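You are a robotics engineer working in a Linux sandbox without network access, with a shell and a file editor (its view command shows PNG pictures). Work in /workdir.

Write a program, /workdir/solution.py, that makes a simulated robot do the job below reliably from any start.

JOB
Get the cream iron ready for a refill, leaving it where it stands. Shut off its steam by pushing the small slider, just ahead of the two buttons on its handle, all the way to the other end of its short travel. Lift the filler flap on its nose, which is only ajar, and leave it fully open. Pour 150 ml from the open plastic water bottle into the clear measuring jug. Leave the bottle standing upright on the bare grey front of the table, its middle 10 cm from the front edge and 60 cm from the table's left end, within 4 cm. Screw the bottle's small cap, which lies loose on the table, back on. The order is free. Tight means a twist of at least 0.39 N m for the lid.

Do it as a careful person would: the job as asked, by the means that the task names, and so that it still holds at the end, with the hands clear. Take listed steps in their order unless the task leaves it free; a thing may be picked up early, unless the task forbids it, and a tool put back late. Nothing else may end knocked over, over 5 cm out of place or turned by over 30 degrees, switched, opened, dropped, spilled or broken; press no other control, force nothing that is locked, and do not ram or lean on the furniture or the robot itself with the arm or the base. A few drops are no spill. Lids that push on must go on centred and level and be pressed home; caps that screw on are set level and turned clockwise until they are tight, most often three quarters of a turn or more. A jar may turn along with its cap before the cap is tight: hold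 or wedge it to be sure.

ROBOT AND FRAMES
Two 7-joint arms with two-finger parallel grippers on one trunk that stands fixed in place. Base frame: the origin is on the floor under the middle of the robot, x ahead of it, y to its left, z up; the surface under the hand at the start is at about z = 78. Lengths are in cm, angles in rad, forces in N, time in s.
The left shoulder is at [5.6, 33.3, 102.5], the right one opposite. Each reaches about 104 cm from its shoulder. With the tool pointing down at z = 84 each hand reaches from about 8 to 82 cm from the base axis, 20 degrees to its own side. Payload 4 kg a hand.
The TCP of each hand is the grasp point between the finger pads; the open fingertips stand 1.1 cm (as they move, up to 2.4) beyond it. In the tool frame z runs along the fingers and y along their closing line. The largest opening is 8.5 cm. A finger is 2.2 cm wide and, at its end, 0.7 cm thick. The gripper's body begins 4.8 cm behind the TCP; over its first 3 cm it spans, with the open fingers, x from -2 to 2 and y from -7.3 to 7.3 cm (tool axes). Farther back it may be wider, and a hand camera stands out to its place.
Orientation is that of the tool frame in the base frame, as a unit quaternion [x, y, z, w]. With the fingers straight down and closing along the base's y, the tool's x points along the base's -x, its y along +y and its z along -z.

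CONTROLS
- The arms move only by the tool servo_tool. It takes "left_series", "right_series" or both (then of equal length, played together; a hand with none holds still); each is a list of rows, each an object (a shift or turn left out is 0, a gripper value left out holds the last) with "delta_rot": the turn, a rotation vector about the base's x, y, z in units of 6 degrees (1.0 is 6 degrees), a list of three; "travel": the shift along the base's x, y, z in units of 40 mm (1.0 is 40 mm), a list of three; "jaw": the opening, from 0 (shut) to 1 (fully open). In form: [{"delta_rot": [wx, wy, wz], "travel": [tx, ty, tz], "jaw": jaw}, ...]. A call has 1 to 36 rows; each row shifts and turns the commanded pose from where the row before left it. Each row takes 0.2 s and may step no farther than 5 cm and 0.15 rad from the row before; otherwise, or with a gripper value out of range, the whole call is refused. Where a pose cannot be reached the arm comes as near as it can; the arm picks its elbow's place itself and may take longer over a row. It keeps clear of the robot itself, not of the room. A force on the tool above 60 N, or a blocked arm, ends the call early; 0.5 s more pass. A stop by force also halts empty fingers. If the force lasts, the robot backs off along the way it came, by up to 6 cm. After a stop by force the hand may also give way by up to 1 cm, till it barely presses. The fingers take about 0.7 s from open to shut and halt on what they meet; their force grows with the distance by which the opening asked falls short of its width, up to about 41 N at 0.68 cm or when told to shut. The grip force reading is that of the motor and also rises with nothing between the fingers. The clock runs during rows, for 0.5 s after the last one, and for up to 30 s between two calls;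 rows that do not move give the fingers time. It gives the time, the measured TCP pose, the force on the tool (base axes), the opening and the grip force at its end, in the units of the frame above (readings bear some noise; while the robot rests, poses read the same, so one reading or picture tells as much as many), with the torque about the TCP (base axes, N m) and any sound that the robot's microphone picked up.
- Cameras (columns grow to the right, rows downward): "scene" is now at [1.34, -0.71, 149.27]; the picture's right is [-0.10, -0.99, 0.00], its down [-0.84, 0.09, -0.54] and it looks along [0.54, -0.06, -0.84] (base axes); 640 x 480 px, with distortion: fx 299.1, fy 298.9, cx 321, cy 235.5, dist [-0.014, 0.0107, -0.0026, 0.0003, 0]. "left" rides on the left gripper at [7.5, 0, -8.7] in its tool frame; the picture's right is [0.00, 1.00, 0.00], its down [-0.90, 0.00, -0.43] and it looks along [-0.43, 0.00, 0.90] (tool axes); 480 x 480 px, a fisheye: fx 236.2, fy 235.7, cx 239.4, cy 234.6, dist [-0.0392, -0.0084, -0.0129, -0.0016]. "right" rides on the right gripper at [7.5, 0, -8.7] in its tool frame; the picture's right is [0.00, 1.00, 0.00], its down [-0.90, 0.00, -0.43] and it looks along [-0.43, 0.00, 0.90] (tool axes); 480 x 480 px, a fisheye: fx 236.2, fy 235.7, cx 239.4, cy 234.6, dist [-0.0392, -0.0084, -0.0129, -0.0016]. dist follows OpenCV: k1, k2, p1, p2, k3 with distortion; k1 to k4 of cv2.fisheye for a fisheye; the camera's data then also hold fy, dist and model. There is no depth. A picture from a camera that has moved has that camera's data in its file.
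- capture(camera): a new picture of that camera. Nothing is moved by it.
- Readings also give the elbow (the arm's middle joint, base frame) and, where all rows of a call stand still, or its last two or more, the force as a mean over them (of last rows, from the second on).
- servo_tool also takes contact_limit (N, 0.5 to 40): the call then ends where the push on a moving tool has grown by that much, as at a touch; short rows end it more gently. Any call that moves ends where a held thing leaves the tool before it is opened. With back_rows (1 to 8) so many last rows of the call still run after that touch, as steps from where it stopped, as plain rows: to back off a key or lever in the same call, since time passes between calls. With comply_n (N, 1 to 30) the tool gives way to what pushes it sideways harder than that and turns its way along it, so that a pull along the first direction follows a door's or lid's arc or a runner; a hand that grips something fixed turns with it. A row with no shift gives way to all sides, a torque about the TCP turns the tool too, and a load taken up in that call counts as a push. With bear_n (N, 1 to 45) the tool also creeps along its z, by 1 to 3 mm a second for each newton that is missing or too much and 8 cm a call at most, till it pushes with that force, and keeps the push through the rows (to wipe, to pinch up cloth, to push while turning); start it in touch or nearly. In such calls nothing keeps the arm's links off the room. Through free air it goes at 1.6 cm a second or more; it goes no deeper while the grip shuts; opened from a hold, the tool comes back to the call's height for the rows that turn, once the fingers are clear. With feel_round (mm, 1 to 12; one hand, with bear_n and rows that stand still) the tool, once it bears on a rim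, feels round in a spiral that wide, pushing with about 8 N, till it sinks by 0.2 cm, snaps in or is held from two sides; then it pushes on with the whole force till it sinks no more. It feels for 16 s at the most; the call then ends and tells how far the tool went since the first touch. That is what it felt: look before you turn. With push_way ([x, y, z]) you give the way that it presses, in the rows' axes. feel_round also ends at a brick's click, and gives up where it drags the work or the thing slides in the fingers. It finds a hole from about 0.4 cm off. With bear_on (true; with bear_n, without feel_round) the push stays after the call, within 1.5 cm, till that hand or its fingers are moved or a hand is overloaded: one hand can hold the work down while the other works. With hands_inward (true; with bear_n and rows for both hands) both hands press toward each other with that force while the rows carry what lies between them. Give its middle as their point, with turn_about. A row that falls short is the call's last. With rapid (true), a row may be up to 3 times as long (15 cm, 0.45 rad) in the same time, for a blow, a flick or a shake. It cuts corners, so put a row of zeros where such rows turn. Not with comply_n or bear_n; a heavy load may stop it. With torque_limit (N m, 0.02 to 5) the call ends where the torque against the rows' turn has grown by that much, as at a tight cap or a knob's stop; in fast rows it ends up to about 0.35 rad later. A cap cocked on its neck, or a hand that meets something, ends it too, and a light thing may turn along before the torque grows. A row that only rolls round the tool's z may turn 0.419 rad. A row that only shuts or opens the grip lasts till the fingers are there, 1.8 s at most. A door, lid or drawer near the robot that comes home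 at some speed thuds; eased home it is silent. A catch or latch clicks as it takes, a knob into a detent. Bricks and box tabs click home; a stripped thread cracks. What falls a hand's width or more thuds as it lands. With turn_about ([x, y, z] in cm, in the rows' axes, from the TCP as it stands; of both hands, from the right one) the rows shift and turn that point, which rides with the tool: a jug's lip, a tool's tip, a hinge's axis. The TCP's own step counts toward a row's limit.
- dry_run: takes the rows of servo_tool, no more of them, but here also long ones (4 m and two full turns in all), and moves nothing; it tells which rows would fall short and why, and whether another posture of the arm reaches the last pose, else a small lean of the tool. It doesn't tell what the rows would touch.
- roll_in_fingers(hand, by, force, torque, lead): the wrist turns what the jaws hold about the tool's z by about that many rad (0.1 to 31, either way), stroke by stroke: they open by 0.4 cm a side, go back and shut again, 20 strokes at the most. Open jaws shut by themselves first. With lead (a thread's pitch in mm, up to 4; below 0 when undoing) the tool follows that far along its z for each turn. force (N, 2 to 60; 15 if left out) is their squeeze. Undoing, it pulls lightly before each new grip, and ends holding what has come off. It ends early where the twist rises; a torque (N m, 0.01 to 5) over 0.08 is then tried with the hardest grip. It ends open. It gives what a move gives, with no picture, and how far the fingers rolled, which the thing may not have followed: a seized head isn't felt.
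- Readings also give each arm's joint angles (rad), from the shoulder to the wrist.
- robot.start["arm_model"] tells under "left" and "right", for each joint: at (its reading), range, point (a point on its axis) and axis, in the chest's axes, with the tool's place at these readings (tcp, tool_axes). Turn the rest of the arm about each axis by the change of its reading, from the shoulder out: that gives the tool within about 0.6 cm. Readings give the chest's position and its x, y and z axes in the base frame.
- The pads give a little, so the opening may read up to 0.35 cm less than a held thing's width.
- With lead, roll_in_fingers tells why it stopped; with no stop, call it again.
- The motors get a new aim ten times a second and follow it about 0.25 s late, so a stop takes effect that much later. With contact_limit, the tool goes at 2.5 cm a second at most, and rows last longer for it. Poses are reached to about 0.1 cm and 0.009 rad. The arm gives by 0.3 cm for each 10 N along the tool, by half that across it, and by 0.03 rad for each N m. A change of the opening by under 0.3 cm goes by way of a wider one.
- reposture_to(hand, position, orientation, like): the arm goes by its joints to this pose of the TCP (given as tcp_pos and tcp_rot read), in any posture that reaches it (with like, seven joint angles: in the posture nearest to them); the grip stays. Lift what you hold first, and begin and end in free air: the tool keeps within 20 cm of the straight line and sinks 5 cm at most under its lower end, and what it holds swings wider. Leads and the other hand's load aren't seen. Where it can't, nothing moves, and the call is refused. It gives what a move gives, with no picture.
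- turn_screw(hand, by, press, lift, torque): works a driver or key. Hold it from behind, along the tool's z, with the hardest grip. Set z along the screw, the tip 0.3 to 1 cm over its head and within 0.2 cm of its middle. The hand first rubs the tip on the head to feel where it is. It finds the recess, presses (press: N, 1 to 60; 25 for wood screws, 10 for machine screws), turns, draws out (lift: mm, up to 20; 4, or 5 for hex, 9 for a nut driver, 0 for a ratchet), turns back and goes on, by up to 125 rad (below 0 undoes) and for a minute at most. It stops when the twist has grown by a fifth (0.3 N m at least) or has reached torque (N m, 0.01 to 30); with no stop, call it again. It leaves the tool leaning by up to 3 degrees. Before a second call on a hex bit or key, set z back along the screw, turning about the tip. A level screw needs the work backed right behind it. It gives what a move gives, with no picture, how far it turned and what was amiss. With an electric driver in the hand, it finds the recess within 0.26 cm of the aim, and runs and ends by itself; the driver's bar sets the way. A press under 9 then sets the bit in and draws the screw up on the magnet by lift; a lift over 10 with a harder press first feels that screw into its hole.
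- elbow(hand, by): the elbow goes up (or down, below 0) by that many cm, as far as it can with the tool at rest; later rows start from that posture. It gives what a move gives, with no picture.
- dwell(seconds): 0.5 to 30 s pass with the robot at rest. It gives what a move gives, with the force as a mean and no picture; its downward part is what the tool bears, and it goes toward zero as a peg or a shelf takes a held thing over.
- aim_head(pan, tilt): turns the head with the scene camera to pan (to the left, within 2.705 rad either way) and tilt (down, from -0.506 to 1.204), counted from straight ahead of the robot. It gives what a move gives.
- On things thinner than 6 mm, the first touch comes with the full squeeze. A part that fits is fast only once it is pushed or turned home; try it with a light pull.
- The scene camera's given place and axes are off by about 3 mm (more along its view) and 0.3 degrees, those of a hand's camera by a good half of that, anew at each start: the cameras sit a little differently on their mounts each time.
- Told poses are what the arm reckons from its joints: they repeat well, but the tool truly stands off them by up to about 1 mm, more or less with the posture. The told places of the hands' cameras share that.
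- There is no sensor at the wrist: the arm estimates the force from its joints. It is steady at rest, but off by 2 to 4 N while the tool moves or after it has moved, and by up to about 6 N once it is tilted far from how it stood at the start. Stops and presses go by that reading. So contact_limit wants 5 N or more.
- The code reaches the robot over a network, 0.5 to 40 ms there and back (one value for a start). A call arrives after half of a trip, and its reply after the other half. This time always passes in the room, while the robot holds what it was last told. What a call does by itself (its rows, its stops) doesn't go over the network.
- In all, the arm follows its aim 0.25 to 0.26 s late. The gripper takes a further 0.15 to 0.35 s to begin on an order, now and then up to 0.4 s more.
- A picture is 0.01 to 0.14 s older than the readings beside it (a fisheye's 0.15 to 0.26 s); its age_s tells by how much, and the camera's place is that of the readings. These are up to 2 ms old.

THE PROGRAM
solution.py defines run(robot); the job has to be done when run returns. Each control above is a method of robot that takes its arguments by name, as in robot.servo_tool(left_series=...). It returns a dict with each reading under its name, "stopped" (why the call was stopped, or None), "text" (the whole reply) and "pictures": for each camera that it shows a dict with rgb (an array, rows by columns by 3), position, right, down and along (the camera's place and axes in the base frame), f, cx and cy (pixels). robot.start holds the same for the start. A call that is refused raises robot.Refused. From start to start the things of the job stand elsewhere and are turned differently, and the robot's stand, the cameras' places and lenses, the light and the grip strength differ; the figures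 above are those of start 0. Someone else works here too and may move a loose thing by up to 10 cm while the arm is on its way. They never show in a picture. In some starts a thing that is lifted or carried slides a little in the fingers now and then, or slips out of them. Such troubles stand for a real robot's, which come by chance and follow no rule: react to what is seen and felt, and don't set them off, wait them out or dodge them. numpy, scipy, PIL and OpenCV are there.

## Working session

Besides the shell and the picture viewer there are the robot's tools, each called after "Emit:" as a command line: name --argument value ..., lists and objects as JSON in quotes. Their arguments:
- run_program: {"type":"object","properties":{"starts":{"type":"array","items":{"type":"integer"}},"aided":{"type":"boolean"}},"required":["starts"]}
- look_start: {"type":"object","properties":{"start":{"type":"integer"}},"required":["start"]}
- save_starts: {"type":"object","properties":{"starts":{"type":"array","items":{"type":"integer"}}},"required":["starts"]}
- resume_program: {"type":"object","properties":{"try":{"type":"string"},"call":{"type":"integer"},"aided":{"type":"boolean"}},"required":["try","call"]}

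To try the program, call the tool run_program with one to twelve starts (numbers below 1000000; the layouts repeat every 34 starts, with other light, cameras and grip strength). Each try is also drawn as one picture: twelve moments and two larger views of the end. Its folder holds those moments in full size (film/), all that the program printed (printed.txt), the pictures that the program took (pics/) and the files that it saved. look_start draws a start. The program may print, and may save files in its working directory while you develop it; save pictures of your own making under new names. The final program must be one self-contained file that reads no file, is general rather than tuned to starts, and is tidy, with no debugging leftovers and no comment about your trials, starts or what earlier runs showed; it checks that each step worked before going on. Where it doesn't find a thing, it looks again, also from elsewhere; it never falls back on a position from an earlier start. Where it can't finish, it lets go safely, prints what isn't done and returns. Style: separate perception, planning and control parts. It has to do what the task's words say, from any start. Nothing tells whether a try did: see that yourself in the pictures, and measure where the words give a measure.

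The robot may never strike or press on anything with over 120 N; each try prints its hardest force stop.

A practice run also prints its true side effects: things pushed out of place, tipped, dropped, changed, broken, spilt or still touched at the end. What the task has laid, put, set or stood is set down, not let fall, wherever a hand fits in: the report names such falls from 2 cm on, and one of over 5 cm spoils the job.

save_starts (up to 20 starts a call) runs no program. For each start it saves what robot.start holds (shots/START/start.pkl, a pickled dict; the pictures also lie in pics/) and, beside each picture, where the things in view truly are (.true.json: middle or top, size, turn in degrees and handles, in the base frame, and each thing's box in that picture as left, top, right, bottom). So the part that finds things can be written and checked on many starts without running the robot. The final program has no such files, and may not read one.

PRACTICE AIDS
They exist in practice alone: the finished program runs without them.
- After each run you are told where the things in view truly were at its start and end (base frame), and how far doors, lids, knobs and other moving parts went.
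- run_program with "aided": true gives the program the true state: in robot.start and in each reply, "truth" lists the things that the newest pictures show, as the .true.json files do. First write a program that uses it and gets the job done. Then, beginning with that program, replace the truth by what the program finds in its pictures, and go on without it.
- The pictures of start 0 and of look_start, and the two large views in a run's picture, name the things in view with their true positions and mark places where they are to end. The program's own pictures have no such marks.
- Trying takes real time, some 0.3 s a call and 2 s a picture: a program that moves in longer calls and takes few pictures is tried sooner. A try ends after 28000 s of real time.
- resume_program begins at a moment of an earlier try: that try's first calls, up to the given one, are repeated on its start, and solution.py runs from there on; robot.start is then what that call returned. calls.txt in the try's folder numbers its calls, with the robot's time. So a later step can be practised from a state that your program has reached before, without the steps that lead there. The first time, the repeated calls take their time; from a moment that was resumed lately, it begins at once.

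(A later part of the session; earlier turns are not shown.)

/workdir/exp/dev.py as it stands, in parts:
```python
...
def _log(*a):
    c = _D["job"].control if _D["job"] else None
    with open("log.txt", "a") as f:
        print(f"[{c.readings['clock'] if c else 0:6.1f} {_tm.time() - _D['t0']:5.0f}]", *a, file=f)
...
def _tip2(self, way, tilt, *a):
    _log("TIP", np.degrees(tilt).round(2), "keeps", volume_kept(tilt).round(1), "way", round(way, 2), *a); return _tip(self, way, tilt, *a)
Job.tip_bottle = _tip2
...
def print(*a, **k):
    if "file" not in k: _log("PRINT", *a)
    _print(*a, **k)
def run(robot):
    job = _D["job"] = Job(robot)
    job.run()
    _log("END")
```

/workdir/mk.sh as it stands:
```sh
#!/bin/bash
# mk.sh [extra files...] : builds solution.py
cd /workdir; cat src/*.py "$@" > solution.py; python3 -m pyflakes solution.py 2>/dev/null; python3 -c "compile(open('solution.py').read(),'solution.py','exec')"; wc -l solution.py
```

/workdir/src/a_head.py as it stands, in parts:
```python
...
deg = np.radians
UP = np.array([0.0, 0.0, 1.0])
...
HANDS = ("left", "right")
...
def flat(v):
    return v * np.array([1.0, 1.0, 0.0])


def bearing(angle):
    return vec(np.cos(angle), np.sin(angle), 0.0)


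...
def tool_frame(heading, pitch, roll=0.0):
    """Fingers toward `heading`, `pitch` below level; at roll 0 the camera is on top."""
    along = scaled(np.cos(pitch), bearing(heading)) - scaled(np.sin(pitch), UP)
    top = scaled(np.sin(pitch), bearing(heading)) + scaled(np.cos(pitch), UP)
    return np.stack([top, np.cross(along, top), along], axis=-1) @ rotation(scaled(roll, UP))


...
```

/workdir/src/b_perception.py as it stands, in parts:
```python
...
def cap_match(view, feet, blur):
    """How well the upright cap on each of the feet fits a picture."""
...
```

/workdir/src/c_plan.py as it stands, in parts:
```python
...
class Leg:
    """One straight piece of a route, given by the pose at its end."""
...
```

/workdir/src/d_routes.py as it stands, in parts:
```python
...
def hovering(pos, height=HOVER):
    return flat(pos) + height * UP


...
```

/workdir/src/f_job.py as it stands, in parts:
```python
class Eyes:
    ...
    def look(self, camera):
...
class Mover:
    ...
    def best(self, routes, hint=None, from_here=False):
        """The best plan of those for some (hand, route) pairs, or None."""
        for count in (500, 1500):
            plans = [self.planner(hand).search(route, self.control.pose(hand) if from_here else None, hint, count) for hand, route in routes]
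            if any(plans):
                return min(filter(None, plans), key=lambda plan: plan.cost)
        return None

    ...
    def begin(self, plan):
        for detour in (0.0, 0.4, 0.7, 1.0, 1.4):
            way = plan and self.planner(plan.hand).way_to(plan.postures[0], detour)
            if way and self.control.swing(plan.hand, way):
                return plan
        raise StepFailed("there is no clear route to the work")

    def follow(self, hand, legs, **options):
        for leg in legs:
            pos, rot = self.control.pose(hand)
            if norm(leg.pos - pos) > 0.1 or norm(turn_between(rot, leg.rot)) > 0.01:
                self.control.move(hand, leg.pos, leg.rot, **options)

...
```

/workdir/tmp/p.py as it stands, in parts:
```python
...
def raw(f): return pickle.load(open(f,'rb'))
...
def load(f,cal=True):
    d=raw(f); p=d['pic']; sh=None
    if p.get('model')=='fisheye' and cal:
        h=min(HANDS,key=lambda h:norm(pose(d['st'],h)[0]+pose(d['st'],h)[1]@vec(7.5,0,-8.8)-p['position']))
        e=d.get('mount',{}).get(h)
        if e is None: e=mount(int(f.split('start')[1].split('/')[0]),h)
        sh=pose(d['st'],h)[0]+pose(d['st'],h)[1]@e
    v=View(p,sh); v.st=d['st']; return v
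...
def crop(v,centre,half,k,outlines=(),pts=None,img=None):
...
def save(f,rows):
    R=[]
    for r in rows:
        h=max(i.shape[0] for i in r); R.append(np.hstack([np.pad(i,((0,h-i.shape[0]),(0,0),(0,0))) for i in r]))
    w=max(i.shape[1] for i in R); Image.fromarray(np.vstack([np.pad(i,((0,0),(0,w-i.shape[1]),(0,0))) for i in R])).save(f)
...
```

```bash
cd /workdir && python3 - <<'E'
f='exp/dev.py'; s=open(f).read()
s=s.replace('''    job.run()
    _log("END")''','''    job.run()
    _log("END")
    if robot.start.get("truth"):
        try: _peek_jug(job)
        except StepFailed as e: _log("peek failed", e)
def _peek_jug(job):
    jug = job.scene.jug
    def build(_, heading, roll):
        rot = tool_frame(heading, deg(12), np.sign(roll) * deg(80))
        low = jug + 8.5 * UP - 14 * bearing(heading) - 3.0 * flat(rot[..., 0])
        return [Leg(hovering(low), rot), Leg(low, rot)], 0
    plan = job.mover.begin(job.mover.best([(h, [({"heading": (-np.pi, np.pi), "roll": (-1, 1)}, build)]) for h in HANDS]))
    job.mover.follow(plan.hand, plan.parts[0][1:])
    job.eyes.look(plan.hand)
    job.mover.follow(plan.hand, plan.parts[0][:1])''')
s=s.replace('''_log("TIP", np.degrees(tilt)''','''_log("TIP", np.degrees(tilt)''')
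open(f,'w').write(s)
E
./mk.sh exp/dev.py
```

```text
1902 solution.py
```

Emit:
run_program --starts '[2,11,12,18,24,29,30,32]' --aided true

```text
start 2: the program ran to its end; ended at 522 s after 321 calls; force stops 0; side effects: none; picture: runs/011_start2/film.png
truly, at the start (base frame, cm): iron's filler flap middle [79.1, 3.9, 88.7], turned to 20.0 degrees (shut 0.0, open 100.0); water bottle middle [32.0, 13.7, 88.6], turned 38.0 degrees; measuring jug middle [38.2, -12.3, 85.2], turned 176.0 degrees; bare front of the table top [37.0, -6.0, 78.0], turned -90.0 degrees; iron's spray button middle [72.6, -0.3, 91.7], slid to -0.0 (shut 0.0, open 0.3); iron's steam burst button middle [71.8, 1.5, 91.7], slid to -0.0 (shut 0.0, open 0.3); iron's heat dial middle [67.7, -1.5, 85.3], turned to 0.0 degrees (shut 0.0, open 270.0); lid middle [34.0, 22.0, 78.6], turned -90.0 degrees; steam iron middle [70.0, -0.5, 85.1], turned 26.0 degrees
truly, at the end (base frame, cm): iron's steam slider middle [75.8, 2.3, 91.2], slid to -0.0 (shut 0.0, open 0.8); iron's filler flap middle [78.5, 3.7, 92.2], turned to 100.0 degrees (shut 0.0, open 100.0); water bottle middle [31.8, -0.1, 88.6], turned 52.0 degrees; measuring jug middle [38.2, -12.3, 85.2], turned 176.0 degrees; bare front of the table top [37.0, -6.0, 78.0], turned -90.0 degrees; lid middle [31.8, -0.1, 99.0], turned 5.0 degrees; iron's steam burst button middle [71.8, 1.6, 91.7], slid to -0.0 (shut 0.0, open 0.3); iron's spray button middle [72.7, -0.3, 91.7], slid to -0.0 (shut 0.0, open 0.3); iron's heat dial middle [67.8, -1.5, 85.3], turned to 0.0 degrees (shut 0.0, open 270.0); steam iron middle [70.0, -0.4, 85.1], turned 26.0 degrees
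truly, parts that move: iron's filler flap turns from 0 (shut) to 100 (open) degrees: 20 at the start, 19.7 to 100 on the way, 100 at the end; iron's spray button slides from 0 (shut) to 3 (open) mm: -0 at the start, -0 to -0 on the way, -0 at the end; iron's steam burst button slides from 0 (shut) to 3 (open) mm: -0 at the start, -0 to -0 on the way, -0 at the end; iron's heat dial turns from 0 (shut) to 270 (open) degrees: 0 at the start, 0 to 0 on the way, 0 at the end; iron's steam slider slides from 0 (shut) to 8 (open) mm: 8 at the start, -0 to 8 on the way, -0 at the end
Poured about 145 ml.
While screwing the cap on: the cap does not sit level between the fingers.
The job is done.

start 11: the program ran to its end; ended at 360 s after 212 calls; force stops 0; side effects: none; picture: runs/011_start11/film.png
truly, at the start (base frame, cm): iron's filler flap middle [79.1, 3.9, 88.7], turned to 20.0 degrees (shut 0.0, open 100.0); water bottle middle [46.7, 28.2, 88.6], turned -13.0 degrees; measuring jug middle [31.5, -40.1, 85.2], turned -21.0 degrees; bare front of the table top [37.0, -6.0, 78.0], turned -90.0 degrees; lid middle [34.0, 22.0, 78.6], turned -90.0 degrees
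truly, at the end (base frame, cm): iron's steam slider middle [75.8, 2.4, 91.2], slid to -0.0 (shut 0.0, open 0.8); iron's filler flap middle [78.6, 3.7, 92.2], turned to 100.0 degrees (shut 0.0, open 100.0); water bottle middle [31.5, -0.2, 88.6], turned -49.0 degrees; measuring jug middle [31.5, -40.1, 85.2], turned -21.0 degrees; bare front of the table top [37.0, -6.0, 78.0], turned -90.0 degrees
truly, parts that move: iron's filler flap turns from 0 (shut) to 100 (open) degrees: 20 at the start, 19.7 to 100 on the way, 100 at the end; iron's steam slider slides from 0 (shut) to 8 (open) mm: 8 at the start, -0 to 8 on the way, -0 at the end; iron's heat dial turns from 0 (shut) to 270 (open) degrees: 0 at the start, 0 to 0 on the way, 0 at the end; iron's steam burst button slides from 0 (shut) to 3 (open) mm: -0 at the start, -0 to -0 on the way, -0 at the end; iron's spray button slides from 0 (shut) to 3 (open) mm: -0 at the start, -0 to -0 on the way, -0 at the end
Poured about 152 ml.
The job is done.

start 12: the program ran to its end; ended at 362 s after 217 calls; force stops 0; side effects: none; picture: runs/011_start12/film.png
truly, at the start (base frame, cm): iron's filler flap middle [79.1, 3.9, 88.7], turned to 20.0 degrees (shut 0.0, open 100.0); water bottle middle [37.0, 31.0, 88.6], turned -173.0 degrees; measuring jug middle [36.9, -34.1, 85.2], turned -46.0 degrees; bare front of the table top [37.0, -6.0, 78.0], turned -90.0 degrees; lid middle [34.0, 22.0, 78.6], turned -90.0 degrees
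truly, at the end (base frame, cm): iron's steam slider middle [75.8, 2.3, 91.2], slid to -0.0 (shut 0.0, open 0.8); iron's filler flap middle [78.6, 3.6, 92.2], turned to 100.0 degrees (shut 0.0, open 100.0); water bottle middle [32.1, 0.4, 88.6], turned -125.0 degrees; measuring jug middle [36.9, -34.1, 85.2], turned -46.0 degrees; bare front of the table top [37.0, -6.0, 78.0], turned -90.0 degrees; lid middle [32.1, 0.4, 99.0], turned 6.0 degrees
truly, parts that move: iron's filler flap turns from 0 (shut) to 100 (open) degrees: 20 at the start, 19.8 to 100 on the way, 100 at the end; iron's steam slider slides from 0 (shut) to 8 (open) mm: 8 at the start, -0 to 8 on the way, -0 at the end; iron's spray button slides from 0 (shut) to 3 (open) mm: -0 at the start, -0 to -0 on the way, -0 at the end; iron's steam burst button slides from 0 (shut) to 3 (open) mm: -0 at the start, -0 to -0 on the way, -0 at the end; iron's heat dial turns from 0 (shut) to 270 (open) degrees: 0 at the start, 0 to 0 on the way, 0 at the end
Poured about 159 ml.
The job is done.

start 18: the program ran to its end; ended at 355 s after 214 calls; force stops 0; side effects: none; picture: runs/011_start18/film.png
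truly, at the start (base frame, cm): iron's filler flap middle [84.1, 3.9, 88.7], turned to 20.0 degrees (shut 0.0, open 100.0); water bottle middle [44.4, -22.2, 88.6], turned -76.0 degrees; measuring jug middle [43.4, -53.2, 85.2], turned 50.0 degrees; bare front of the table top [42.0, -6.0, 78.0], turned -90.0 degrees; lid middle [39.0, 22.0, 78.6], turned -90.0 degrees; iron's steam burst button middle [76.8, 1.5, 91.7], slid to -0.0 (shut 0.0, open 0.3); iron's spray button middle [77.6, -0.3, 91.7], slid to -0.0 (shut 0.0, open 0.3); iron's heat dial middle [72.7, -1.5, 85.3], turned to 0.0 degrees (shut 0.0, open 270.0); steam iron middle [75.0, -0.5, 85.1], turned 26.0 degrees
truly, at the end (base frame, cm): iron's steam slider middle [80.9, 2.4, 91.2], slid to -0.0 (shut 0.0, open 0.8); iron's filler flap middle [83.7, 3.7, 92.2], turned to 100.0 degrees (shut 0.0, open 100.0); water bottle middle [36.3, 0.4, 88.6], turned -99.0 degrees; measuring jug middle [43.4, -53.2, 85.2], turned 50.0 degrees; bare front of the table top [42.0, -6.0, 78.0], turned -90.0 degrees
truly, parts that move: iron's filler flap turns from 0 (shut) to 100 (open) degrees: 20 at the start, 19.7 to 100 on the way, 100 at the end; iron's steam burst button slides from 0 (shut) to 3 (open) mm: -0 at the start, -0 to -0 on the way, -0 at the end; iron's spray button slides from 0 (shut) to 3 (open) mm: -0 at the start, -0 to -0 on the way, -0 at the end; iron's heat dial turns from 0 (shut) to 270 (open) degrees: 0 at the start, 0 to 0 on the way, 0 at the end; iron's steam slider slides from 0 (shut) to 8 (open) mm: 8 at the start, -0 to 8 on the way, -0 at the end
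Poured about 155 ml.
The job is done.

start 24: the program ran to its end; ended at 422 s after 263 calls; force stops 0; side effects: water bottle tipped; picture: runs/011_start24/film.png
truly, at the start (base frame, cm): iron's filler flap middle [84.1, 3.9, 88.7], turned to 20.0 degrees (shut 0.0, open 100.0); water bottle middle [40.5, 29.2, 88.6], turned 89.0 degrees; measuring jug middle [37.8, -31.7, 85.2], turned 3.0 degrees; bare front of the table top [42.0, -6.0, 78.0], turned -90.0 degrees; lid middle [39.0, 22.0, 78.6], turned -90.0 degrees
truly, at the end (base frame, cm): iron's steam slider middle [80.7, 2.3, 91.2], slid to -0.0 (shut 0.0, open 0.8); iron's filler flap middle [83.4, 3.6, 92.2], turned to 100.0 degrees (shut 0.0, open 100.0); water bottle middle [59.0, -33.8, 81.1], turned -101.0 degrees; measuring jug middle [37.8, -31.7, 85.2], turned 3.0 degrees; bare front of the table top [42.0, -6.0, 78.0], turned -90.0 degrees
truly, parts that move: iron's filler flap turns from 0 (shut) to 100 (open) degrees: 20 at the start, 19.9 to 100 on the way, 100 at the end; iron's steam slider slides from 0 (shut) to 8 (open) mm: 8 at the start, -0 to 8 on the way, -0 at the end; iron's heat dial turns from 0 (shut) to 270 (open) degrees: 0 at the start, 0 to 0 on the way, 0 at the end; iron's steam burst button slides from 0 (shut) to 3 (open) mm: -0 at the start, -0 to -0 on the way, -0 at the end; iron's spray button slides from 0 (shut) to 3 (open) mm: -0 at the start, -0 to -0 on the way, -0 at the end
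Poured about 159 ml.
While screwing the cap on: the cap does not sit level between the fingers.
While letting go: the right hand did not arrive (out of reach).
While screwing the cap on: the arms cannot hold the bottle and reach its neck.
While screwing the cap on: the arms cannot hold the bottle and reach its neck.
While screwing the cap on: the arms cannot hold the bottle and reach its neck.
While leaving the bottle in its place: no arm can take the bottle.
While leaving the bottle in its place: no arm can take the bottle.
While leaving the bottle in its place: no arm can take the bottle.
While leaving the bottle in its place: no arm can take the bottle.
Not done: screwing the cap on; leaving the bottle in its place

start 29: the program ran to its end; ended at 880 s after 560 calls; force stops 0; side effects: water bottle tipped; picture: runs/011_start29/film.png
truly, at the start (base frame, cm): iron's filler flap middle [84.1, 8.9, 88.7], turned to 20.0 degrees (shut 0.0, open 100.0); water bottle middle [52.9, 25.4, 88.6], turned -44.0 degrees; measuring jug middle [43.6, -11.8, 85.2], turned -98.0 degrees; bare front of the table top [42.0, -1.0, 78.0], turned -90.0 degrees; lid middle [39.0, 27.0, 78.6], turned -90.0 degrees
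truly, at the end (base frame, cm): iron's steam slider middle [80.9, 7.4, 91.2], slid to -0.0 (shut 0.0, open 0.8); iron's filler flap middle [84.2, 9.0, 88.8], turned to 19.8 degrees (shut 0.0, open 100.0); water bottle middle [52.7, -31.0, 81.1], turned -43.0 degrees; measuring jug middle [43.6, -11.8, 85.2], turned -98.0 degrees; bare front of the table top [42.0, -1.0, 78.0], turned -90.0 degrees; iron's steam burst button middle [76.9, 6.6, 91.8], slid to -0.0 (shut 0.0, open 0.3); iron's heat dial middle [72.9, 3.5, 85.4], turned to 0.0 degrees (shut 0.0, open 270.0); iron's spray button middle [77.8, 4.7, 91.8], slid to -0.0 (shut 0.0, open 0.3); steam iron middle [75.2, 4.6, 85.1], turned 26.0 degrees; lid middle [59.9, -23.3, 81.0], turned 137.0 degrees
truly, parts that move: iron's filler flap turns from 0 (shut) to 100 (open) degrees: 20 at the start, 19.8 to 20 on the way, 19.8 at the end; iron's steam slider slides from 0 (shut) to 8 (open) mm: 8 at the start, -0 to 8 on the way, -0 at the end; iron's heat dial turns from 0 (shut) to 270 (open) degrees: 0 at the start, 0 to 0 on the way, 0 at the end; iron's steam burst button slides from 0 (shut) to 3 (open) mm: -0 at the start, -0 to -0 on the way, -0 at the end; iron's spray button slides from 0 (shut) to 3 (open) mm: -0 at the start, -0 to -0 on the way, -0 at the end
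Poured about 152 ml.
While screwing the cap on: the cap does not sit level between the fingers.
While letting go: the right hand did not arrive (stopped in row 5 (right hand): the arm was blocked; the commanded pose is now the measured one).
While screwing the cap on: the arms cannot hold the bottle and reach its neck.
While screwing the cap on: the arms cannot hold the bottle and reach its neck.
While screwing the cap on: not found: the cap.
While opening the filler flap: there is no clear route to the work.
While opening the filler flap: there is no clear route to the work.
While opening the filler flap: there is no clear route to the work.
While opening the filler flap: there is no clear route to the work.
While leaving the bottle in its place: the bottle is not where it was.
While leaving the bottle in its place: the bottle is not where it was.
While leaving the bottle in its place: the bottle is not where it was.
While leaving the bottle in its place: the bottle is not where it was.
Not done: screwing the cap on; opening the filler flap; leaving the bottle in its place

start 30: the program ran to its end; ended at 693 s after 446 calls; force stops 0; side effects: water bottle tipped; picture: runs/011_start30/film.png
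truly, at the start (base frame, cm): iron's filler flap middle [79.1, 8.9, 88.7], turned to 20.0 degrees (shut 0.0, open 100.0); water bottle middle [25.5, 30.1, 88.6], turned -40.0 degrees; measuring jug middle [31.3, -27.4, 85.2], turned 23.0 degrees; bare front of the table top [37.0, -1.0, 78.0], turned -90.0 degrees; lid middle [34.0, 27.0, 78.6], turned -90.0 degrees; iron's heat dial middle [67.7, 3.5, 85.3], turned to 0.0 degrees (shut 0.0, open 270.0); iron's steam burst button middle [71.8, 6.5, 91.7], slid to -0.0 (shut 0.0, open 0.3); iron's spray button middle [72.6, 4.7, 91.7], slid to -0.0 (shut 0.0, open 0.3)
truly, at the end (base frame, cm): iron's steam slider middle [75.8, 7.2, 91.2], slid to -0.0 (shut 0.0, open 0.8); iron's filler flap middle [78.6, 8.5, 92.2], turned to 100.0 degrees (shut 0.0, open 100.0); water bottle middle [52.6, 38.5, 81.1], turned 80.0 degrees; measuring jug middle [31.3, -27.4, 85.2], turned 23.0 degrees; bare front of the table top [37.0, -1.0, 78.0], turned -90.0 degrees
truly, parts that move: iron's filler flap turns from 0 (shut) to 100 (open) degrees: 20 at the start, 19.8 to 100 on the way, 100 at the end; iron's heat dial turns from 0 (shut) to 270 (open) degrees: 0 at the start, 0 to 0 on the way, 0 at the end; iron's steam burst button slides from 0 (shut) to 3 (open) mm: -0 at the start, -0 to -0 on the way, -0 at the end; iron's spray button slides from 0 (shut) to 3 (open) mm: -0 at the start, -0 to -0 on the way, -0 at the end; iron's steam slider slides from 0 (shut) to 8 (open) mm: 8 at the start, -0 to 8 on the way, -0 at the end
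While pouring the water: there is no clear route on for the left hand.
Poured about 152 ml.
While screwing the cap on: the cap does not sit level between the fingers.
While letting go: the left hand did not arrive (out of reach).
While screwing the cap on: the arms cannot hold the bottle and reach its neck.
While screwing the cap on: the arms cannot hold the bottle and reach its neck.
While screwing the cap on: the arms cannot hold the bottle and reach its neck.
While leaving the bottle in its place: the bottle is not where it was.
While leaving the bottle in its place: the bottle is not where it was.
While leaving the bottle in its place: the bottle is not where it was.
While leaving the bottle in its place: the bottle is not where it was.
Not done: screwing the cap on; leaving the bottle in its place

start 32: the program ran to its end; ended at 545 s after 338 calls; force stops 0; side effects: none; picture: runs/011_start32/film.png
truly, at the start (base frame, cm): iron's filler flap middle [79.1, 3.9, 88.7], turned to 20.0 degrees (shut 0.0, open 100.0); water bottle middle [34.6, 31.5, 88.6], turned 22.0 degrees; measuring jug middle [41.1, -40.3, 85.2], turned -115.0 degrees; bare front of the table top [37.0, -6.0, 78.0], turned -90.0 degrees; lid middle [34.0, 22.0, 78.6], turned -90.0 degrees; iron's steam burst button middle [71.8, 1.5, 91.7], slid to -0.0 (shut 0.0, open 0.3); dress's turned-over shoulder flap middle [59.0, 40.7, 78.5], its own corners [[56.6, 42.9, 78.5], [57.6, 38.0, 78.4], [61.3, 38.2, 78.2], [59.8, 43.9, 78.2]], 100% lying open; dress's near shoulder ruffle middle [66.1, 32.9, 78.7], its own corners [[58.4, 36.0, 78.4], [62.8, 31.4, 78.2], [71.8, 28.2, 78.2], [67.9, 35.5, 78.4]], 100% lying open
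truly, at the end (base frame, cm): iron's steam slider middle [75.9, 2.3, 91.2], slid to -0.0 (shut 0.0, open 0.8); iron's filler flap middle [78.7, 3.6, 92.2], turned to 100.0 degrees (shut 0.0, open 100.0); water bottle middle [31.9, 0.7, 88.6], turned -59.0 degrees; measuring jug middle [41.1, -40.3, 85.2], turned -115.0 degrees; bare front of the table top [37.0, -6.0, 78.0], turned -90.0 degrees
truly, parts that move: iron's filler flap turns from 0 (shut) to 100 (open) degrees: 20 at the start, 19.7 to 100 on the way, 100 at the end; iron's steam burst button slides from 0 (shut) to 3 (open) mm: -0 at the start, -0 to -0 on the way, -0 at the end; iron's steam slider slides from 0 (shut) to 8 (open) mm: 8 at the start, -0 to 8 on the way, -0 at the end; iron's heat dial turns from 0 (shut) to 270 (open) degrees: 0 at the start, 0 to 0 on the way, 0 at the end; iron's spray button slides from 0 (shut) to 3 (open) mm: -0 at the start, -0 to -0 on the way, -0 at the end
While pouring the water: the jug is not seen.
While pouring the water: the jug is not seen.
While pouring the water: the jug is not seen.
While pouring the water: the jug is not seen.
Not done: pouring the water
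```

```bash
cd /workdir; for s in 24 29 30 2; do echo "=== $s"; n=$(grep -n "does not sit level" runs/011_start$s/log.txt | head -1 | cut -d: -f1); sed -n "$((n-22)),$((n+14))p" runs/011_start$s/log.txt | grep -v " leg " | cut -c1-190; done
```

```text
=== 24
[ 194.6   723]    find_bottle [36.37 -0.02 78.  ] score 0.89/0.5 
[ 197.7   729] servo_ l 12 [36.38 -0.09 89.51] w 8.5 F [-0.1  2.2 -1.3] q [-0.3  1.3 -0.8  1.6  2.6 -1.2 -0.8] 
[ 198.7   732] p047_left grasp_bottle<cap_bottle
[ 198.7   732]    find_ring [36.46  0.1  98.03] score 0.73/0.4 
[ 200.6   736] servo_ l 1 [36.41 -0.03 89.55] w 6.05 F [0.4 1.9 2.3] q [-0.3  1.3 -0.8  1.6  2.6 -1.2 -0.8] 
[ 201.7   739] servo_ r 3 [ 36.4   -0.07 105.77] w 3.11 F [-0.5 -0.7 -0.6] q [ 0.8  0.3  0.   1.4 -0.   1.4  0.7] 
[ 202.7   743] p048_right find_rim<seat_cap<cap_bottle B([36.4, -0.1, 88.7], 0, '') C([36.4, -0.1, 104.0], 0, '')
[ 202.7   744] p049_left find_rim<seat_cap<cap_bottle
[ 202.7   744]    find_neck [36.39 -0.04 98.05] score 0.52/0.3 
[ 204.8   749] servo_ r 7 [ 36.43  -0.02 102.91] w 3.11 F [ 0.9 -1.6 -0.3] q [ 0.8  0.4  0.   1.5 -0.   1.3  0.7] 
[ 205.8   753] p050_right held_cap<seat_cap<cap_bottle C([36.4, 0.0, 101.1], 0, '')
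[ 205.8   754] p051_left held_cap<seat_cap<cap_bottle
[ 205.8   754]    find_raised_cap [ 36.47   0.05 100.57] score 0.46/0.3 
[ 207.2   757] servo_ r 4 [ 36.34  -0.06 102.09] w 3.11 F [-1.2 -1.7  0.3] q [ 0.8  0.4  0.   1.5 -0.   1.3  0.7] 
[ 224.8   805] servo_ r 3 [ 36.8   -0.04 101.15] w 3.11 F [-6.7  2.   7.2] q [ 0.8  0.4 -0.   1.5 -0.   1.3  0.7]  the right tool went since the first touch: [0.44, 0.01, 0.03]
[ 225.8   809] p052_right held_cap<seat_cap<cap_bottle B([36.6, -0.1, 88.7], 1, '') C([36.8, 0.0, 99.3], 1, '')
[ 225.8   810] p053_left held_cap<seat_cap<cap_bottle
[ 225.8   810]    find_raised_cap [36.76  0.   98.79] score 0.37/0.3 
[ 229.5   820] servo_ r 10 [ 36.77  -0.11 101.  ] w 3.11 F [-6.5 -0.1  6.6] q [ 1.1  0.4  0.4  1.5 -0.2  1.3 -1.3] 
[ 230.6   824] p054_right held_cap<tighten_cap<cap_bottle C([36.8, -0.1, 99.2], 1, '')
[ 230.6   825] p055_left held_cap<tighten_cap<cap_bottle
[ 230.6   825]    find_raised_cap [36.82 -0.05 98.66] score 0.30/0.3 REJECTED
[ 230.6   825] PRINT While screwing the cap on: the cap does not sit level between the fingers.
[ 232.2   829] servo_ r 5 [ 36.75  -0.26 105.29] w 3.11 F [ -4.1   0.5 -26.9] q [ 1.1  0.4  0.4  1.4 -0.1  1.4 -1.3] 
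[ 232.2   829] PRINT While letting go: the right hand did not arrive (out of reach).
[ 233.1   831] servo_ l 2 [36.39 -0.32 90.38] w 5.92 F [ 4.  -0.4 27.6] q [-0.3  1.3 -0.8  1.6  2.6 -1.2 -0.8] 
[ 234.1   833] servo_ l 4 [36.36 -0.19 90.07] w 5.88 F [ 1.3 -0.2 -2.4] q [-0.3  1.3 -0.8  1.6  2.6 -1.2 -0.8] stopped in row 2 (left hand): the force on the tool changed by as much as was a
[ 235.0   836] servo_ l 2 [36.31 -0.15 89.88] w 5.88 F [ 1.8 -1.1  1.7] q [-0.3  1.3 -0.8  1.6  2.6 -1.2 -0.8] 
[ 235.7   838] servo_ l 1 [36.24 -0.19 89.78] w 5.88 F [ 2.  -0.5  2.3] q [-0.3  1.3 -0.8  1.6  2.6 -1.2 -0.8] 
[ 237.3   842] servo_ l 1 [36.24 -0.2  89.77] w 8.5 F [-0.1  0.6 -1.2] q [-0.3  1.3 -0.8  1.6  2.6 -1.2 -0.8] 
[ 237.3   842] PLAN left ['withdraw_stage'] 500 0.7s (2, {'back': 12.03, 'x': 1.08, 'y': 1.32, 'height': 110.0})
[ 241.1   850] servo_ l 13 [43.75  9.23 91.22] w 8.5 F [-0.7 -0.1 -1.1] q [-0.4  1.3 -0.7  1.4  2.7 -1.5 -0.9] 
[ 245.7   861] servo_ l 20 [ 44.72  10.46 110.03] w 8.5 F [-0.1  0.3 -2.7] q [-0.4  1.  -0.8  1.3  2.5 -1.7 -1.1] 
[ 245.7   861] PLAN left ['park_stage'] 500 0.2s (1, {'heading': -0.1})
[ 248.2   867] repost l 0 [ 44.84  29.11 118.22] w 8.5 F [ 0.3 -1.1 -1.5] q [-0.9  0.4 -0.7  1.4  2.6 -1.7 -1.7] 
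=== 29
[ 189.8   715]    find_bottle [36.3   4.98 78.  ] score 0.85/0.5 
[ 193.0   721] servo_ l 13 [36.27  4.95 89.48] w 8.48 F [-1.   0.9  2. ] q [-0.4  1.2 -0.8  1.8  2.6 -1.1 -0.7] 
[ 194.1   725] p047_left grasp_bottle<cap_bottle
[ 194.1   725]    find_ring [36.46  5.42 98.06] score 0.69/0.4 
[ 196.0   730] servo_ l 1 [36.31  4.99 89.5 ] w 5.8 F [-0.8  1.2  2.5] q [-0.4  1.2 -0.8  1.8  2.6 -1.1 -0.7] 
[ 197.1   732] servo_ r 3 [ 36.35   4.99 105.8 ] w 3.12 F [-0.6 -1.3  0.8] q [ 0.8  0.4 -0.2  1.3  0.1  1.4  0.6] 
[ 198.1   736] p048_right find_rim<seat_cap<cap_bottle B([36.6, 5.3, 88.7], 0, '') C([36.3, 5.0, 104.1], 0, '')
[ 198.1   737] p049_left find_rim<seat_cap<cap_bottle
[ 198.1   737]    find_neck [36.58  5.41 98.04] score 0.53/0.3 
[ 200.2   742] servo_ r 7 [ 36.55   5.34 102.93] w 3.12 F [-0.5 -0.4  1.1] q [ 0.8  0.5 -0.2  1.3  0.1  1.4  0.6] 
[ 201.3   746] p050_right held_cap<seat_cap<cap_bottle C([36.5, 5.3, 101.2], 0, '')
[ 201.3   747] p051_left held_cap<seat_cap<cap_bottle
[ 201.3   747]    find_raised_cap [ 36.48   5.45 100.65] score 0.43/0.3 
[ 202.8   750] servo_ r 4 [ 36.65   5.34 101.98] w 3.12 F [ 0.2 -1.1  2.6] q [ 0.8  0.5 -0.2  1.4  0.1  1.3  0.6] 
[ 220.3   802] servo_ r 3 [ 36.62   4.8  101.09] w 3.12 F [-0.7  8.3  8.5] q [ 0.8  0.4 -0.2  1.4  0.1  1.3  0.6]  the right tool went since the first touch: [-0.03, -0.52, 0.03]
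[ 221.3   807] p052_right held_cap<seat_cap<cap_bottle B([36.6, 5.0, 88.7], 1, '') C([36.5, 4.8, 99.3], 1, '')
[ 221.3   809] p053_left held_cap<seat_cap<cap_bottle
[ 221.3   809]    find_raised_cap [36.51  4.93 98.85] score 0.37/0.3 
[ 225.1   822] servo_ r 10 [ 36.66   4.74 100.93] w 3.12 F [0.1 7.4 8.7] q [ 1.   0.4  0.3  1.4 -0.1  1.3 -1.3] 
[ 226.1   826] p054_right held_cap<tighten_cap<cap_bottle C([36.6, 4.8, 99.2], 1, '')
[ 226.1   827] p055_left held_cap<tighten_cap<cap_bottle
[ 226.1   828]    find_raised_cap [36.66  4.89 97.73] score 0.21/0.3 REJECTED
[ 226.1   828] PRINT While screwing the cap on: the cap does not sit level between the fingers.
[ 228.3   834] servo_ r 5 [ 36.35   4.53 102.71] w 3.16 F [ 1.9 -2.7 -0.9] q [ 1.   0.5  0.3  1.3 -0.1  1.4 -1.3] stopped in row 5 (right hand): the arm was blocked; the commanded pose is no
[ 228.3   834] PRINT While letting go: the right hand did not arrive (stopped in row 5 (right hand): the arm was blocked; the commanded pose is now the measured one).
[ 229.5   837] servo_ l 3 [35.95  4.32 90.61] w 5.8 F [1.9 2.3 9.9] q [-0.4  1.2 -0.8  1.8  2.5 -1.1 -0.7]  stops so far: 1
[ 231.0   841] servo_ l 5 [35.91  4.34 90.3 ] w 5.8 F [0.4 1.8 2.5] q [-0.4  1.2 -0.8  1.8  2.5 -1.1 -0.7] stopped in row 5 (left hand): the force on the tool changed by as much as was asked
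[ 232.6   846] servo_ l 4 [35.86  4.33 89.99] w 5.8 F [1.3 2.7 2.1] q [-0.4  1.2 -0.8  1.8  2.5 -1.1 -0.7] stopped in row 4 (left hand): the force on the tool changed by as much as was asked
[ 233.5   850] servo_ l 2 [35.83  4.32 89.82] w 5.8 F [1.8 1.9 6.2] q [-0.4  1.2 -0.7  1.8  2.5 -1.1 -0.7]  stops so far: 1
[ 234.7   854] servo_ l 1 [35.78  4.34 89.7 ] w 8.52 F [0.3 1.4 3.3] q [-0.4  1.2 -0.7  1.8  2.5 -1.1 -0.7]  stops so far: 1
[ 234.7   854] PLAN left ['withdraw_stage'] 500 0.7s (4, {'back': 14.0, 'x': -0.03, 'y': -0.33, 'height': 110.0})
[ 238.9   864] servo_ l 15 [42.93 16.1  91.76] w 8.52 F [ 0.1 -0.1  2.5] q [-0.5  1.2 -0.7  1.5  2.7 -1.5 -0.8]  stops so far: 1
[ 243.2   872] servo_ l 19 [ 42.99  15.93 109.95] w 8.52 F [-0.3  0.7  1.6] q [-0.6  0.9 -0.8  1.5  2.5 -1.7 -1. ]  stops so far: 1
[ 243.2   873] PLAN left ['park_stage'] 500 0.2s (1, {'heading': -0.1})
[ 245.9   879] repost l 0 [ 43.16  31.12 116.78] w 8.52 F [-0.9 -0.4  1.1] q [-1.   0.3 -0.7  1.5  2.6 -1.7 -1.7]  stops so far: 1
=== 30
[ 266.0   841]    find_bottle [31.59  4.95 78.  ] score 0.93/0.5 
[ 269.0   848] servo_ r 12 [31.57  4.98 89.44] w 8.52 F [ 0.4 -1.4  1. ] q [-0.1  1.2 -0.6  1.7 -0.8  1.2  2.5] 
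[ 270.0   851] p060_right grasp_bottle<cap_bottle
[ 270.0   851]    find_ring [31.61  4.89 98.12] score 0.69/0.4 
[ 271.9   856] servo_ r 1 [31.61  4.94 89.49] w 6.04 F [ 1.9 -0.1  1.5] q [-0.1  1.2 -0.6  1.7 -0.8  1.2  2.5] 
[ 273.0   860] servo_ l 3 [ 31.57   4.94 105.8 ] w 3.12 F [-0.3  0.6 -0.4] q [-0.1  0.5 -1.4  1.6  0.5  1.5 -1.2] 
[ 274.0   864] p061_left find_rim<seat_cap<cap_bottle B([31.6, 5.0, 88.7], 0, '') C([31.5, 4.9, 104.4], 1, '')
[ 274.0   866] p062_right find_rim<seat_cap<cap_bottle
[ 274.0   866]    find_neck [31.7   4.98 98.13] score 0.46/0.3 
[ 276.0   871] servo_ l 7 [ 31.75   4.99 102.95] w 3.12 F [ 0.8  1.9 -0.1] q [-0.1  0.5 -1.4  1.7  0.5  1.4 -1.2] 
[ 277.0   874] p063_left held_cap<seat_cap<cap_bottle C([31.7, 4.9, 101.6], 0, '')
[ 277.0   876] p064_right held_cap<seat_cap<cap_bottle
[ 277.0   876]    find_raised_cap [ 31.88   4.96 101.16] score 0.36/0.3 
[ 278.6   881] servo_ l 5 [ 31.57   4.97 101.59] w 3.12 F [ 0.1 -0.7  0.6] q [-0.1  0.5 -1.3  1.7  0.5  1.3 -1.2] 
[ 296.4   942] servo_ l 3 [ 31.85   5.05 100.72] w 3.12 F [-4.9  1.   9.7] q [-0.   0.5 -1.3  1.7  0.5  1.3 -1.2]  the left tool went since the first touch: [0.26, 0.03, 0.01]
[ 297.4   948] p065_left held_cap<seat_cap<cap_bottle B([31.7, 5.0, 88.7], 1, '') C([31.8, 5.0, 99.3], 1, '')
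[ 297.4   949] p066_right held_cap<seat_cap<cap_bottle
[ 297.4   950]    find_raised_cap [31.89  5.03 98.83] score 0.31/0.3 
[ 301.1   964] servo_ l 10 [ 31.83   5.1  100.56] w 3.12 F [-3.9  0.1  8.2] q [-0.1  0.9 -1.7  1.7  0.8  1.6  0.6] 
[ 302.1   971] p067_left held_cap<tighten_cap<cap_bottle C([31.8, 5.1, 99.2], 0, '')
[ 302.1   973] p068_right held_cap<tighten_cap<cap_bottle
[ 302.1   973]    find_raised_cap [31.68  5.16 98.  ] score 0.29/0.3 REJECTED
[ 302.1   973] PRINT While screwing the cap on: the cap does not sit level between the fingers.
[ 303.8   978] servo_ l 5 [ 31.93   5.26 105.69] w 3.12 F [ -2.5  -1.6 -27.6] q [-0.1  0.8 -1.8  1.6  0.8  1.7  0.6] 
[ 303.8   978] PRINT While letting go: the left hand did not arrive (out of reach).
[ 304.7   980] servo_ r 2 [31.42  5.21 90.27] w 6.04 F [ 5.7  2.7 27.1] q [-0.1  1.2 -0.6  1.7 -0.8  1.2  2.5] 
[ 306.0   984] servo_ r 3 [31.43  5.15 90.  ] w 6.0 F [ 2.6  1.4 -1.1] q [-0.1  1.2 -0.6  1.7 -0.8  1.2  2.5] stopped in row 3 (right hand): the force on the tool changed by as much as was a
[ 306.9   987] servo_ r 2 [31.47  5.09 89.88] w 5.96 F [3.7 2.2 2.4] q [-0.1  1.2 -0.6  1.7 -0.8  1.2  2.5] 
[ 307.6   989] servo_ r 1 [31.42  5.07 89.82] w 5.96 F [3.6 0.4 5.4] q [-0.1  1.2 -0.6  1.7 -0.8  1.2  2.5] 
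[ 309.6   993] servo_ r 1 [31.42  5.13 89.91] w 8.52 F [ 1.4 -1.5  1.4] q [-0.1  1.2 -0.6  1.7 -0.8  1.2  2.5] 
[ 309.6   993] PLAN left ['park_stage'] 500 0.2s (1, {'heading': -0.1})
[ 312.5  1000] repost l 0 [ 41.09  24.06 114.32] w 3.2 F [ 1.9 -0.3 -2.9] q [-0.9  0.7 -2.   1.5  0.7  1.7  0.2] 
[ 315.2  1008] repost l 0 [ 37.99  42.03 122.01] w 3.2 F [ 0.1 -0.4 -2.3] q [-1.7  0.6 -2.3  1.5  0.6  1.7 -0.3] 
[ 317.1  1031] servo_ l 1 [ 38.03  42.01 121.96] w 8.52 F [ 0.9  0.3 -1.1] q [-1.7  0.6 -2.3  1.5  0.6  1.7 -0.3]  heard: thud, thud
[ 317.1  1032] PLAN right ['withdraw_stage'] 500 0.8s (1, {'back': 9.96, 'x': -0.07, 'y': -0.74, 'height': 110.0})
=== 2
[ 239.9   905] p059_left grasp_bottle<cap_bottle
[ 239.9   905]    find_bottle [32.04 -0.4  78.  ] score 0.74/0.5 
[ 242.9   911] servo_ l 12 [34.21 10.32 91.06] w 8.51 F [-0.2  1.8  0.8] q [-0.8  1.3 -0.9  2.1 -0.6  0.7  2.5] 
[ 244.0   915] p060_left grasp_bottle<cap_bottle
[ 244.0   915]    find_bottle [31.92  0.1  78.  ] score 0.90/0.5 
[ 247.0   922] servo_ l 12 [31.9   0.14 89.51] w 8.51 F [0.4 2.5 0.4] q [-0.6  1.5 -1.1  2.2 -0.8  0.3  2.7] 
[ 248.0   925] p061_left grasp_bottle<cap_bottle
[ 248.0   925]    find_ring [31.96  0.3  98.09] score 0.63/0.4 
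[ 249.9   928] servo_ l 1 [31.94  0.19 89.51] w 6.08 F [1.1 2.  3.9] q [-0.6  1.5 -1.1  2.2 -0.8  0.3  2.7] 
[ 251.0   931] servo_ r 3 [ 31.93   0.18 105.79] w 3.14 F [ 1.  -1.5  1.9] q [ 0.8  0.3 -0.1  1.5  0.   1.4  2. ] 
[ 252.0   934] p062_right find_rim<seat_cap<cap_bottle B([31.9, 0.1, 88.7], 0, '') C([31.9, 0.2, 104.0], 0, '')
[ 252.0   935] p063_left find_rim<seat_cap<cap_bottle
[ 252.0   935]    find_neck [31.87  0.05 98.07] score 0.44/0.3 
[ 254.1   941] servo_ r 7 [ 31.89   0.02 102.97] w 3.14 F [ 0.3 -0.6  1. ] q [ 0.8  0.3 -0.1  1.6  0.   1.3  2. ] 
[ 255.1   945] p064_right held_cap<seat_cap<cap_bottle C([31.8, 0.0, 101.2], 0, '')
[ 255.1   947] p065_left held_cap<seat_cap<cap_bottle
[ 255.1   947]    find_raised_cap [ 31.79   0.   100.7 ] score 0.32/0.3 
[ 256.5   952] servo_ r 4 [ 31.96   0.15 101.92] w 3.14 F [ 0.1 -1.9  1.3] q [ 0.8  0.3 -0.1  1.6  0.   1.3  2. ] 
[ 274.1  1007] servo_ r 3 [ 32.37   0.06 101.12] w 3.14 F [-7.2  1.3  8.1] q [ 0.8  0.3 -0.2  1.6  0.   1.2  2. ]  the right tool went since the first touch: [0.41, -0.05, 0.03]
[ 275.1  1013] p066_right held_cap<seat_cap<cap_bottle B([32.1, 0.1, 88.7], 1, '') C([32.3, 0.0, 99.3], 1, '')
[ 275.1  1015] p067_left held_cap<seat_cap<cap_bottle
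[ 275.1  1015]    find_raised_cap [32.28  0.04 98.8 ] score 0.27/0.3 REJECTED
[ 275.1  1015] PRINT While screwing the cap on: the cap does not sit level between the fingers.
[ 276.7  1021] servo_ r 5 [ 32.79  -0.15 106.95] w 3.14 F [ 0.3 -0.7  0. ] q [ 0.7  0.3 -0.2  1.5  0.1  1.4  2. ] 
[ 277.9  1025] servo_ l 1 [31.91  0.11 89.44] w 8.51 F [1.2 1.2 0. ] q [-0.6  1.5 -1.1  2.2 -0.8  0.3  2.7] 
[ 277.9  1026] PLAN left ['withdraw_stage'] 500 0.7s (1, {'back': 10.16, 'x': 0.79, 'y': 2.9, 'height': 110.0})
[ 281.3  1036] servo_ l 11 [33.93  9.97 90.9 ] w 8.51 F [-0.3  1.2 -1. ] q [-0.8  1.3 -0.9  2.2 -0.6  0.7  2.5] 
[ 285.8  1048] servo_ l 20 [ 34.68  12.89 110.06] w 8.51 F [-0.2  2.5 -1.9] q [-1.   0.8 -1.2  2.1 -0.8  1.1  2.2] 
[ 285.8  1049] PLAN left ['park_stage'] 500 0.2s (1, {'heading': -0.1})
[ 288.7  1056] repost l 0 [ 42.21  28.43 110.31] w 8.51 F [-0.5 -0.5  0. ] q [-1.2  0.3 -0.9  1.8 -0.6  1.3  1.5] 
[ 291.4  1063] repost l 0 [ 37.96  42.02 121.99] w 8.51 F [-0.3  0.3 -1.1] q [-1.4 -0.2 -0.7  1.5 -0.4  1.6  0.8] 
[ 294.6  1070] servo_ r 13 [ 34.14  22.   107.2 ] w 3.14 F [ 0.7 -1.7  0.7] q [ 1.1  0.8 -0.2  0.5  0.1  1.8  1.8] 
[ 298.1  1080] servo_ r 15 [34.12 21.97 81.26] w 3.14 F [ 0.2 -1.1  2. ] q [ 1.   1.  -0.2  1.1  0.2  1.1  1.8] 
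[ 299.8  1084] servo_ r 6 [34.13 21.99 80.42] w 3.14 F [-0.6 -3.   5.2] q [ 1.   1.  -0.2  1.1  0.2  1.1  1.8] 
[ 301.1  1087] servo_ r 1 [34.13 21.98 80.21] w 5.06 F [ 0.1 -1.9  1.2] q [ 1.   1.  -0.2  1.1  0.2  1.1  1.8] 
```

```bash
cd /workdir && cat > tmp/b6.py <<'E'
exec(open('/workdir/tmp/p.py').read())
rows=[]; R2=[]
for s in (2,11,12,18,24,29,30):
    fs=sorted(glob.glob(f'runs/011_start{s}/p*.pkl')); ch=[raw(f)['chain'] for f in fs]
    i=[i for i,c in enumerate(ch) if c[:2]==['held_cap','seat_cap']][0]
    t,b=load(fs[i]),load(fs[i+1]); T={x['name']:x for x in t.st['truth']}; c=np.array(T['lid']['centre'])-0.65*UP
    rows.append(crop(t,c,56,2)); R2.append(crop(b,c-0.9*UP,80,1.4))
    print(s,[round(float(cap_match(v,c[None],1.0)[0]),2) for v in (t,b)])
save('tmp/a.png',[rows,R2])
E
python3 tmp/b6.py; for s in 2 11 12 18; do echo == $s; grep -E "find_raised_cap|find_neck|roll_i|first touch|C\(" runs/011_start$s/log.txt | cut -c1-60,100-260 | tail -14; done
```

```text
2 [0.35, 0.18]
11 [0.48, 0.18]
12 [0.5, 0.27]
18 [0.56, 0.09]
24 [0.6, 0.18]
29 [0.57, 0.1]
30 [0.49, 0.06]
== 2
[ 350.5  1192] p075_right held_cap<cap_bottle C([31.8, 0.3, 
[ 350.5  1192]    find_raised_cap [ 32.14   0.49 105.07] sco
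[ 368.8  1238] p079_right find_rim<seat_cap<cap_bottle B([3104.0], 0, '')
[ 368.8  1239]    find_neck [31.99  0.15 98.12] score 0.46/0
[ 371.9  1248] p081_right held_cap<seat_cap<cap_bottle C([32
[ 371.9  1249]    find_raised_cap [ 32.03   0.24 100.72] sco
[ 379.4  1267] servo_ r 3 [ 31.77  -0.1  101.09] w 3.14 F [ 0.   1.2 -0.6] stopped in row 3 (right hand): it sank and bears again, or is held from two sides; the commanded pose is now the measured one the right tool went 
[ 380.4  1271] p083_right held_cap<seat_cap<cap_bottle B([3199.3], 0, '')
[ 380.4  1272]    find_raised_cap [31.84 -0.02 98.81] score 
[ 385.2  1290] p085_right held_cap<tighten_cap<cap_bottle B(2, 99.2], 0, '')
[ 385.2  1291]    find_raised_cap [31.83 -0.14 98.68] score 
[ 412.0  1344] roll_i r 0 [ 31.8   -0.04 100.8 ] w 4.64 F [-0.   1.2 -1.1] the twist at the wrist rose to the torque asked for fingers rolled: 2.199 strokes: 3
[ 415.2  1351] p087_left cap_bottle B([31.8, -0.1, 88.6], 0,
[ 415.2  1352]    find_raised_cap [31.82  0.04 98.48] score 
== 11
[ 185.3   714]    find_raised_cap [ 31.73  -0.01 104.46] sco
[ 191.6   728] p045_left grasp_bottle<cap_bottle C([31.6, 0.
[ 203.8   759] p048_right find_rim<seat_cap<cap_bottle B([31104.1], 0, '')
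[ 203.8   761]    find_neck [31.44 -0.17 98.06] score 0.48/0
[ 206.9   769] p050_right held_cap<seat_cap<cap_bottle B([31101.1], 0, '')
[ 206.9   770]    find_raised_cap [ 31.4   -0.2  100.57] sco
[ 225.8   825] servo_ r 3 [ 31.63  -0.35 101.07] w 3.12 F [-0.   1.2  2. ]  the right tool went since the first touch: [0.13, -0.18, 0.01]
[ 226.8   829] p052_right held_cap<seat_cap<cap_bottle B([3199.3], 0, '')
[ 226.8   831]    find_raised_cap [31.63 -0.31 98.81] score 
[ 231.6   845] p054_right held_cap<tighten_cap<cap_bottle C(
[ 231.6   846]    find_raised_cap [31.67 -0.32 98.64] score 
[ 248.4   888] roll_i r 0 [ 31.49  -0.36 100.73] w 4.64 F [ 0.1  1.2 -1.5] the twist at the wrist rose to the torque asked for fingers rolled: 2.182 strokes: 3
[ 251.6   900] p056_left cap_bottle B([31.5, -0.2, 88.7], 0,
[ 251.6   902]    find_raised_cap [31.4  -0.23 98.5 ] score 
== 12
[ 179.8   695] p044_left held_cap<cap_bottle C([31.9, 0.4, 1
[ 179.8   695]    find_raised_cap [ 32.19   0.49 105.2 ] sco
[ 197.9   743] p048_left find_rim<seat_cap<cap_bottle B([32..4], 0, '')
[ 197.9   744]    find_neck [32.11  0.34 97.95] score 0.49/0
[ 200.9   754] p050_left held_cap<seat_cap<cap_bottle C([32.
[ 200.9   755]    find_raised_cap [ 32.04   0.25 100.92] sco
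[ 220.1   808] servo_ l 3 [ 32.37   0.41 100.65] w 3.13 F [-0.1  1.2 -1.2]  the left tool went since the first touch: [0.22, 0.04, 0.01]
[ 221.1   812] p052_left held_cap<seat_cap<cap_bottle B([32.3], 1, '')
[ 221.1   814]    find_raised_cap [32.28  0.35 98.71] score 
[ 225.8   830] p054_left held_cap<tighten_cap<cap_bottle C([
[ 225.8   831]    find_raised_cap [32.22  0.38 98.55] score 
[ 242.3   874] roll_i l 0 [ 32.27   0.37 100.37] w 4.64 F [-0.5  1.3  2. ] the twist at the wrist rose to the torque asked for fingers rolled: 2.129 strokes: 3
[ 245.4   882] p056_left cap_bottle B([32.1, 0.4, 88.6], 0, 
[ 245.4   883]    find_raised_cap [31.92  0.46 98.37] score 
== 18
[ 176.5   694]    find_raised_cap [ 36.57   0.55 104.94] sco
[ 196.2   740] p048_left find_rim<seat_cap<cap_bottle B([36..3], 0, '')
[ 196.2   742]    find_neck [36.42  0.22 98.08] score 0.51/0
[ 199.2   750] p050_left held_cap<seat_cap<cap_bottle C([36.
[ 199.2   751]    find_raised_cap [ 36.36   0.12 100.99] sco
[ 207.3   776] servo_ l 3 [ 36.22   0.36 100.81] w 3.12 F [ 0.6  1.4  0.3] stopped in row 3 (left hand): it sank and bears again, or is held from two sides; the commanded pose is now the measured one the left tool went si
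[ 208.3   780] p052_left held_cap<seat_cap<cap_bottle B([36.3], 0, '')
[ 208.3   781]    find_raised_cap [36.19  0.29 98.77] score 
[ 214.3   800] p054_left held_cap<tighten_cap<cap_bottle B([99.2], 0, '')
[ 214.3   801]    find_raised_cap [35.86  0.67 98.84] score 
[ 241.1   873] roll_i l 0 [ 36.31   0.42 100.46] w 4.59 F [ 0.5  1.3  0.9] the twist at the wrist rose to the torque asked for fingers rolled: 2.443 strokes: 3
[ 244.2   883] p056_left cap_bottle B([36.2, 0.4, 88.7], 0, 
[ 244.2   884]    find_raised_cap [36.27  0.28 98.5 ] score 
[ 249.5   892] p058_right leave_bottle<cap_bottle B([36.3, 00, '')
```

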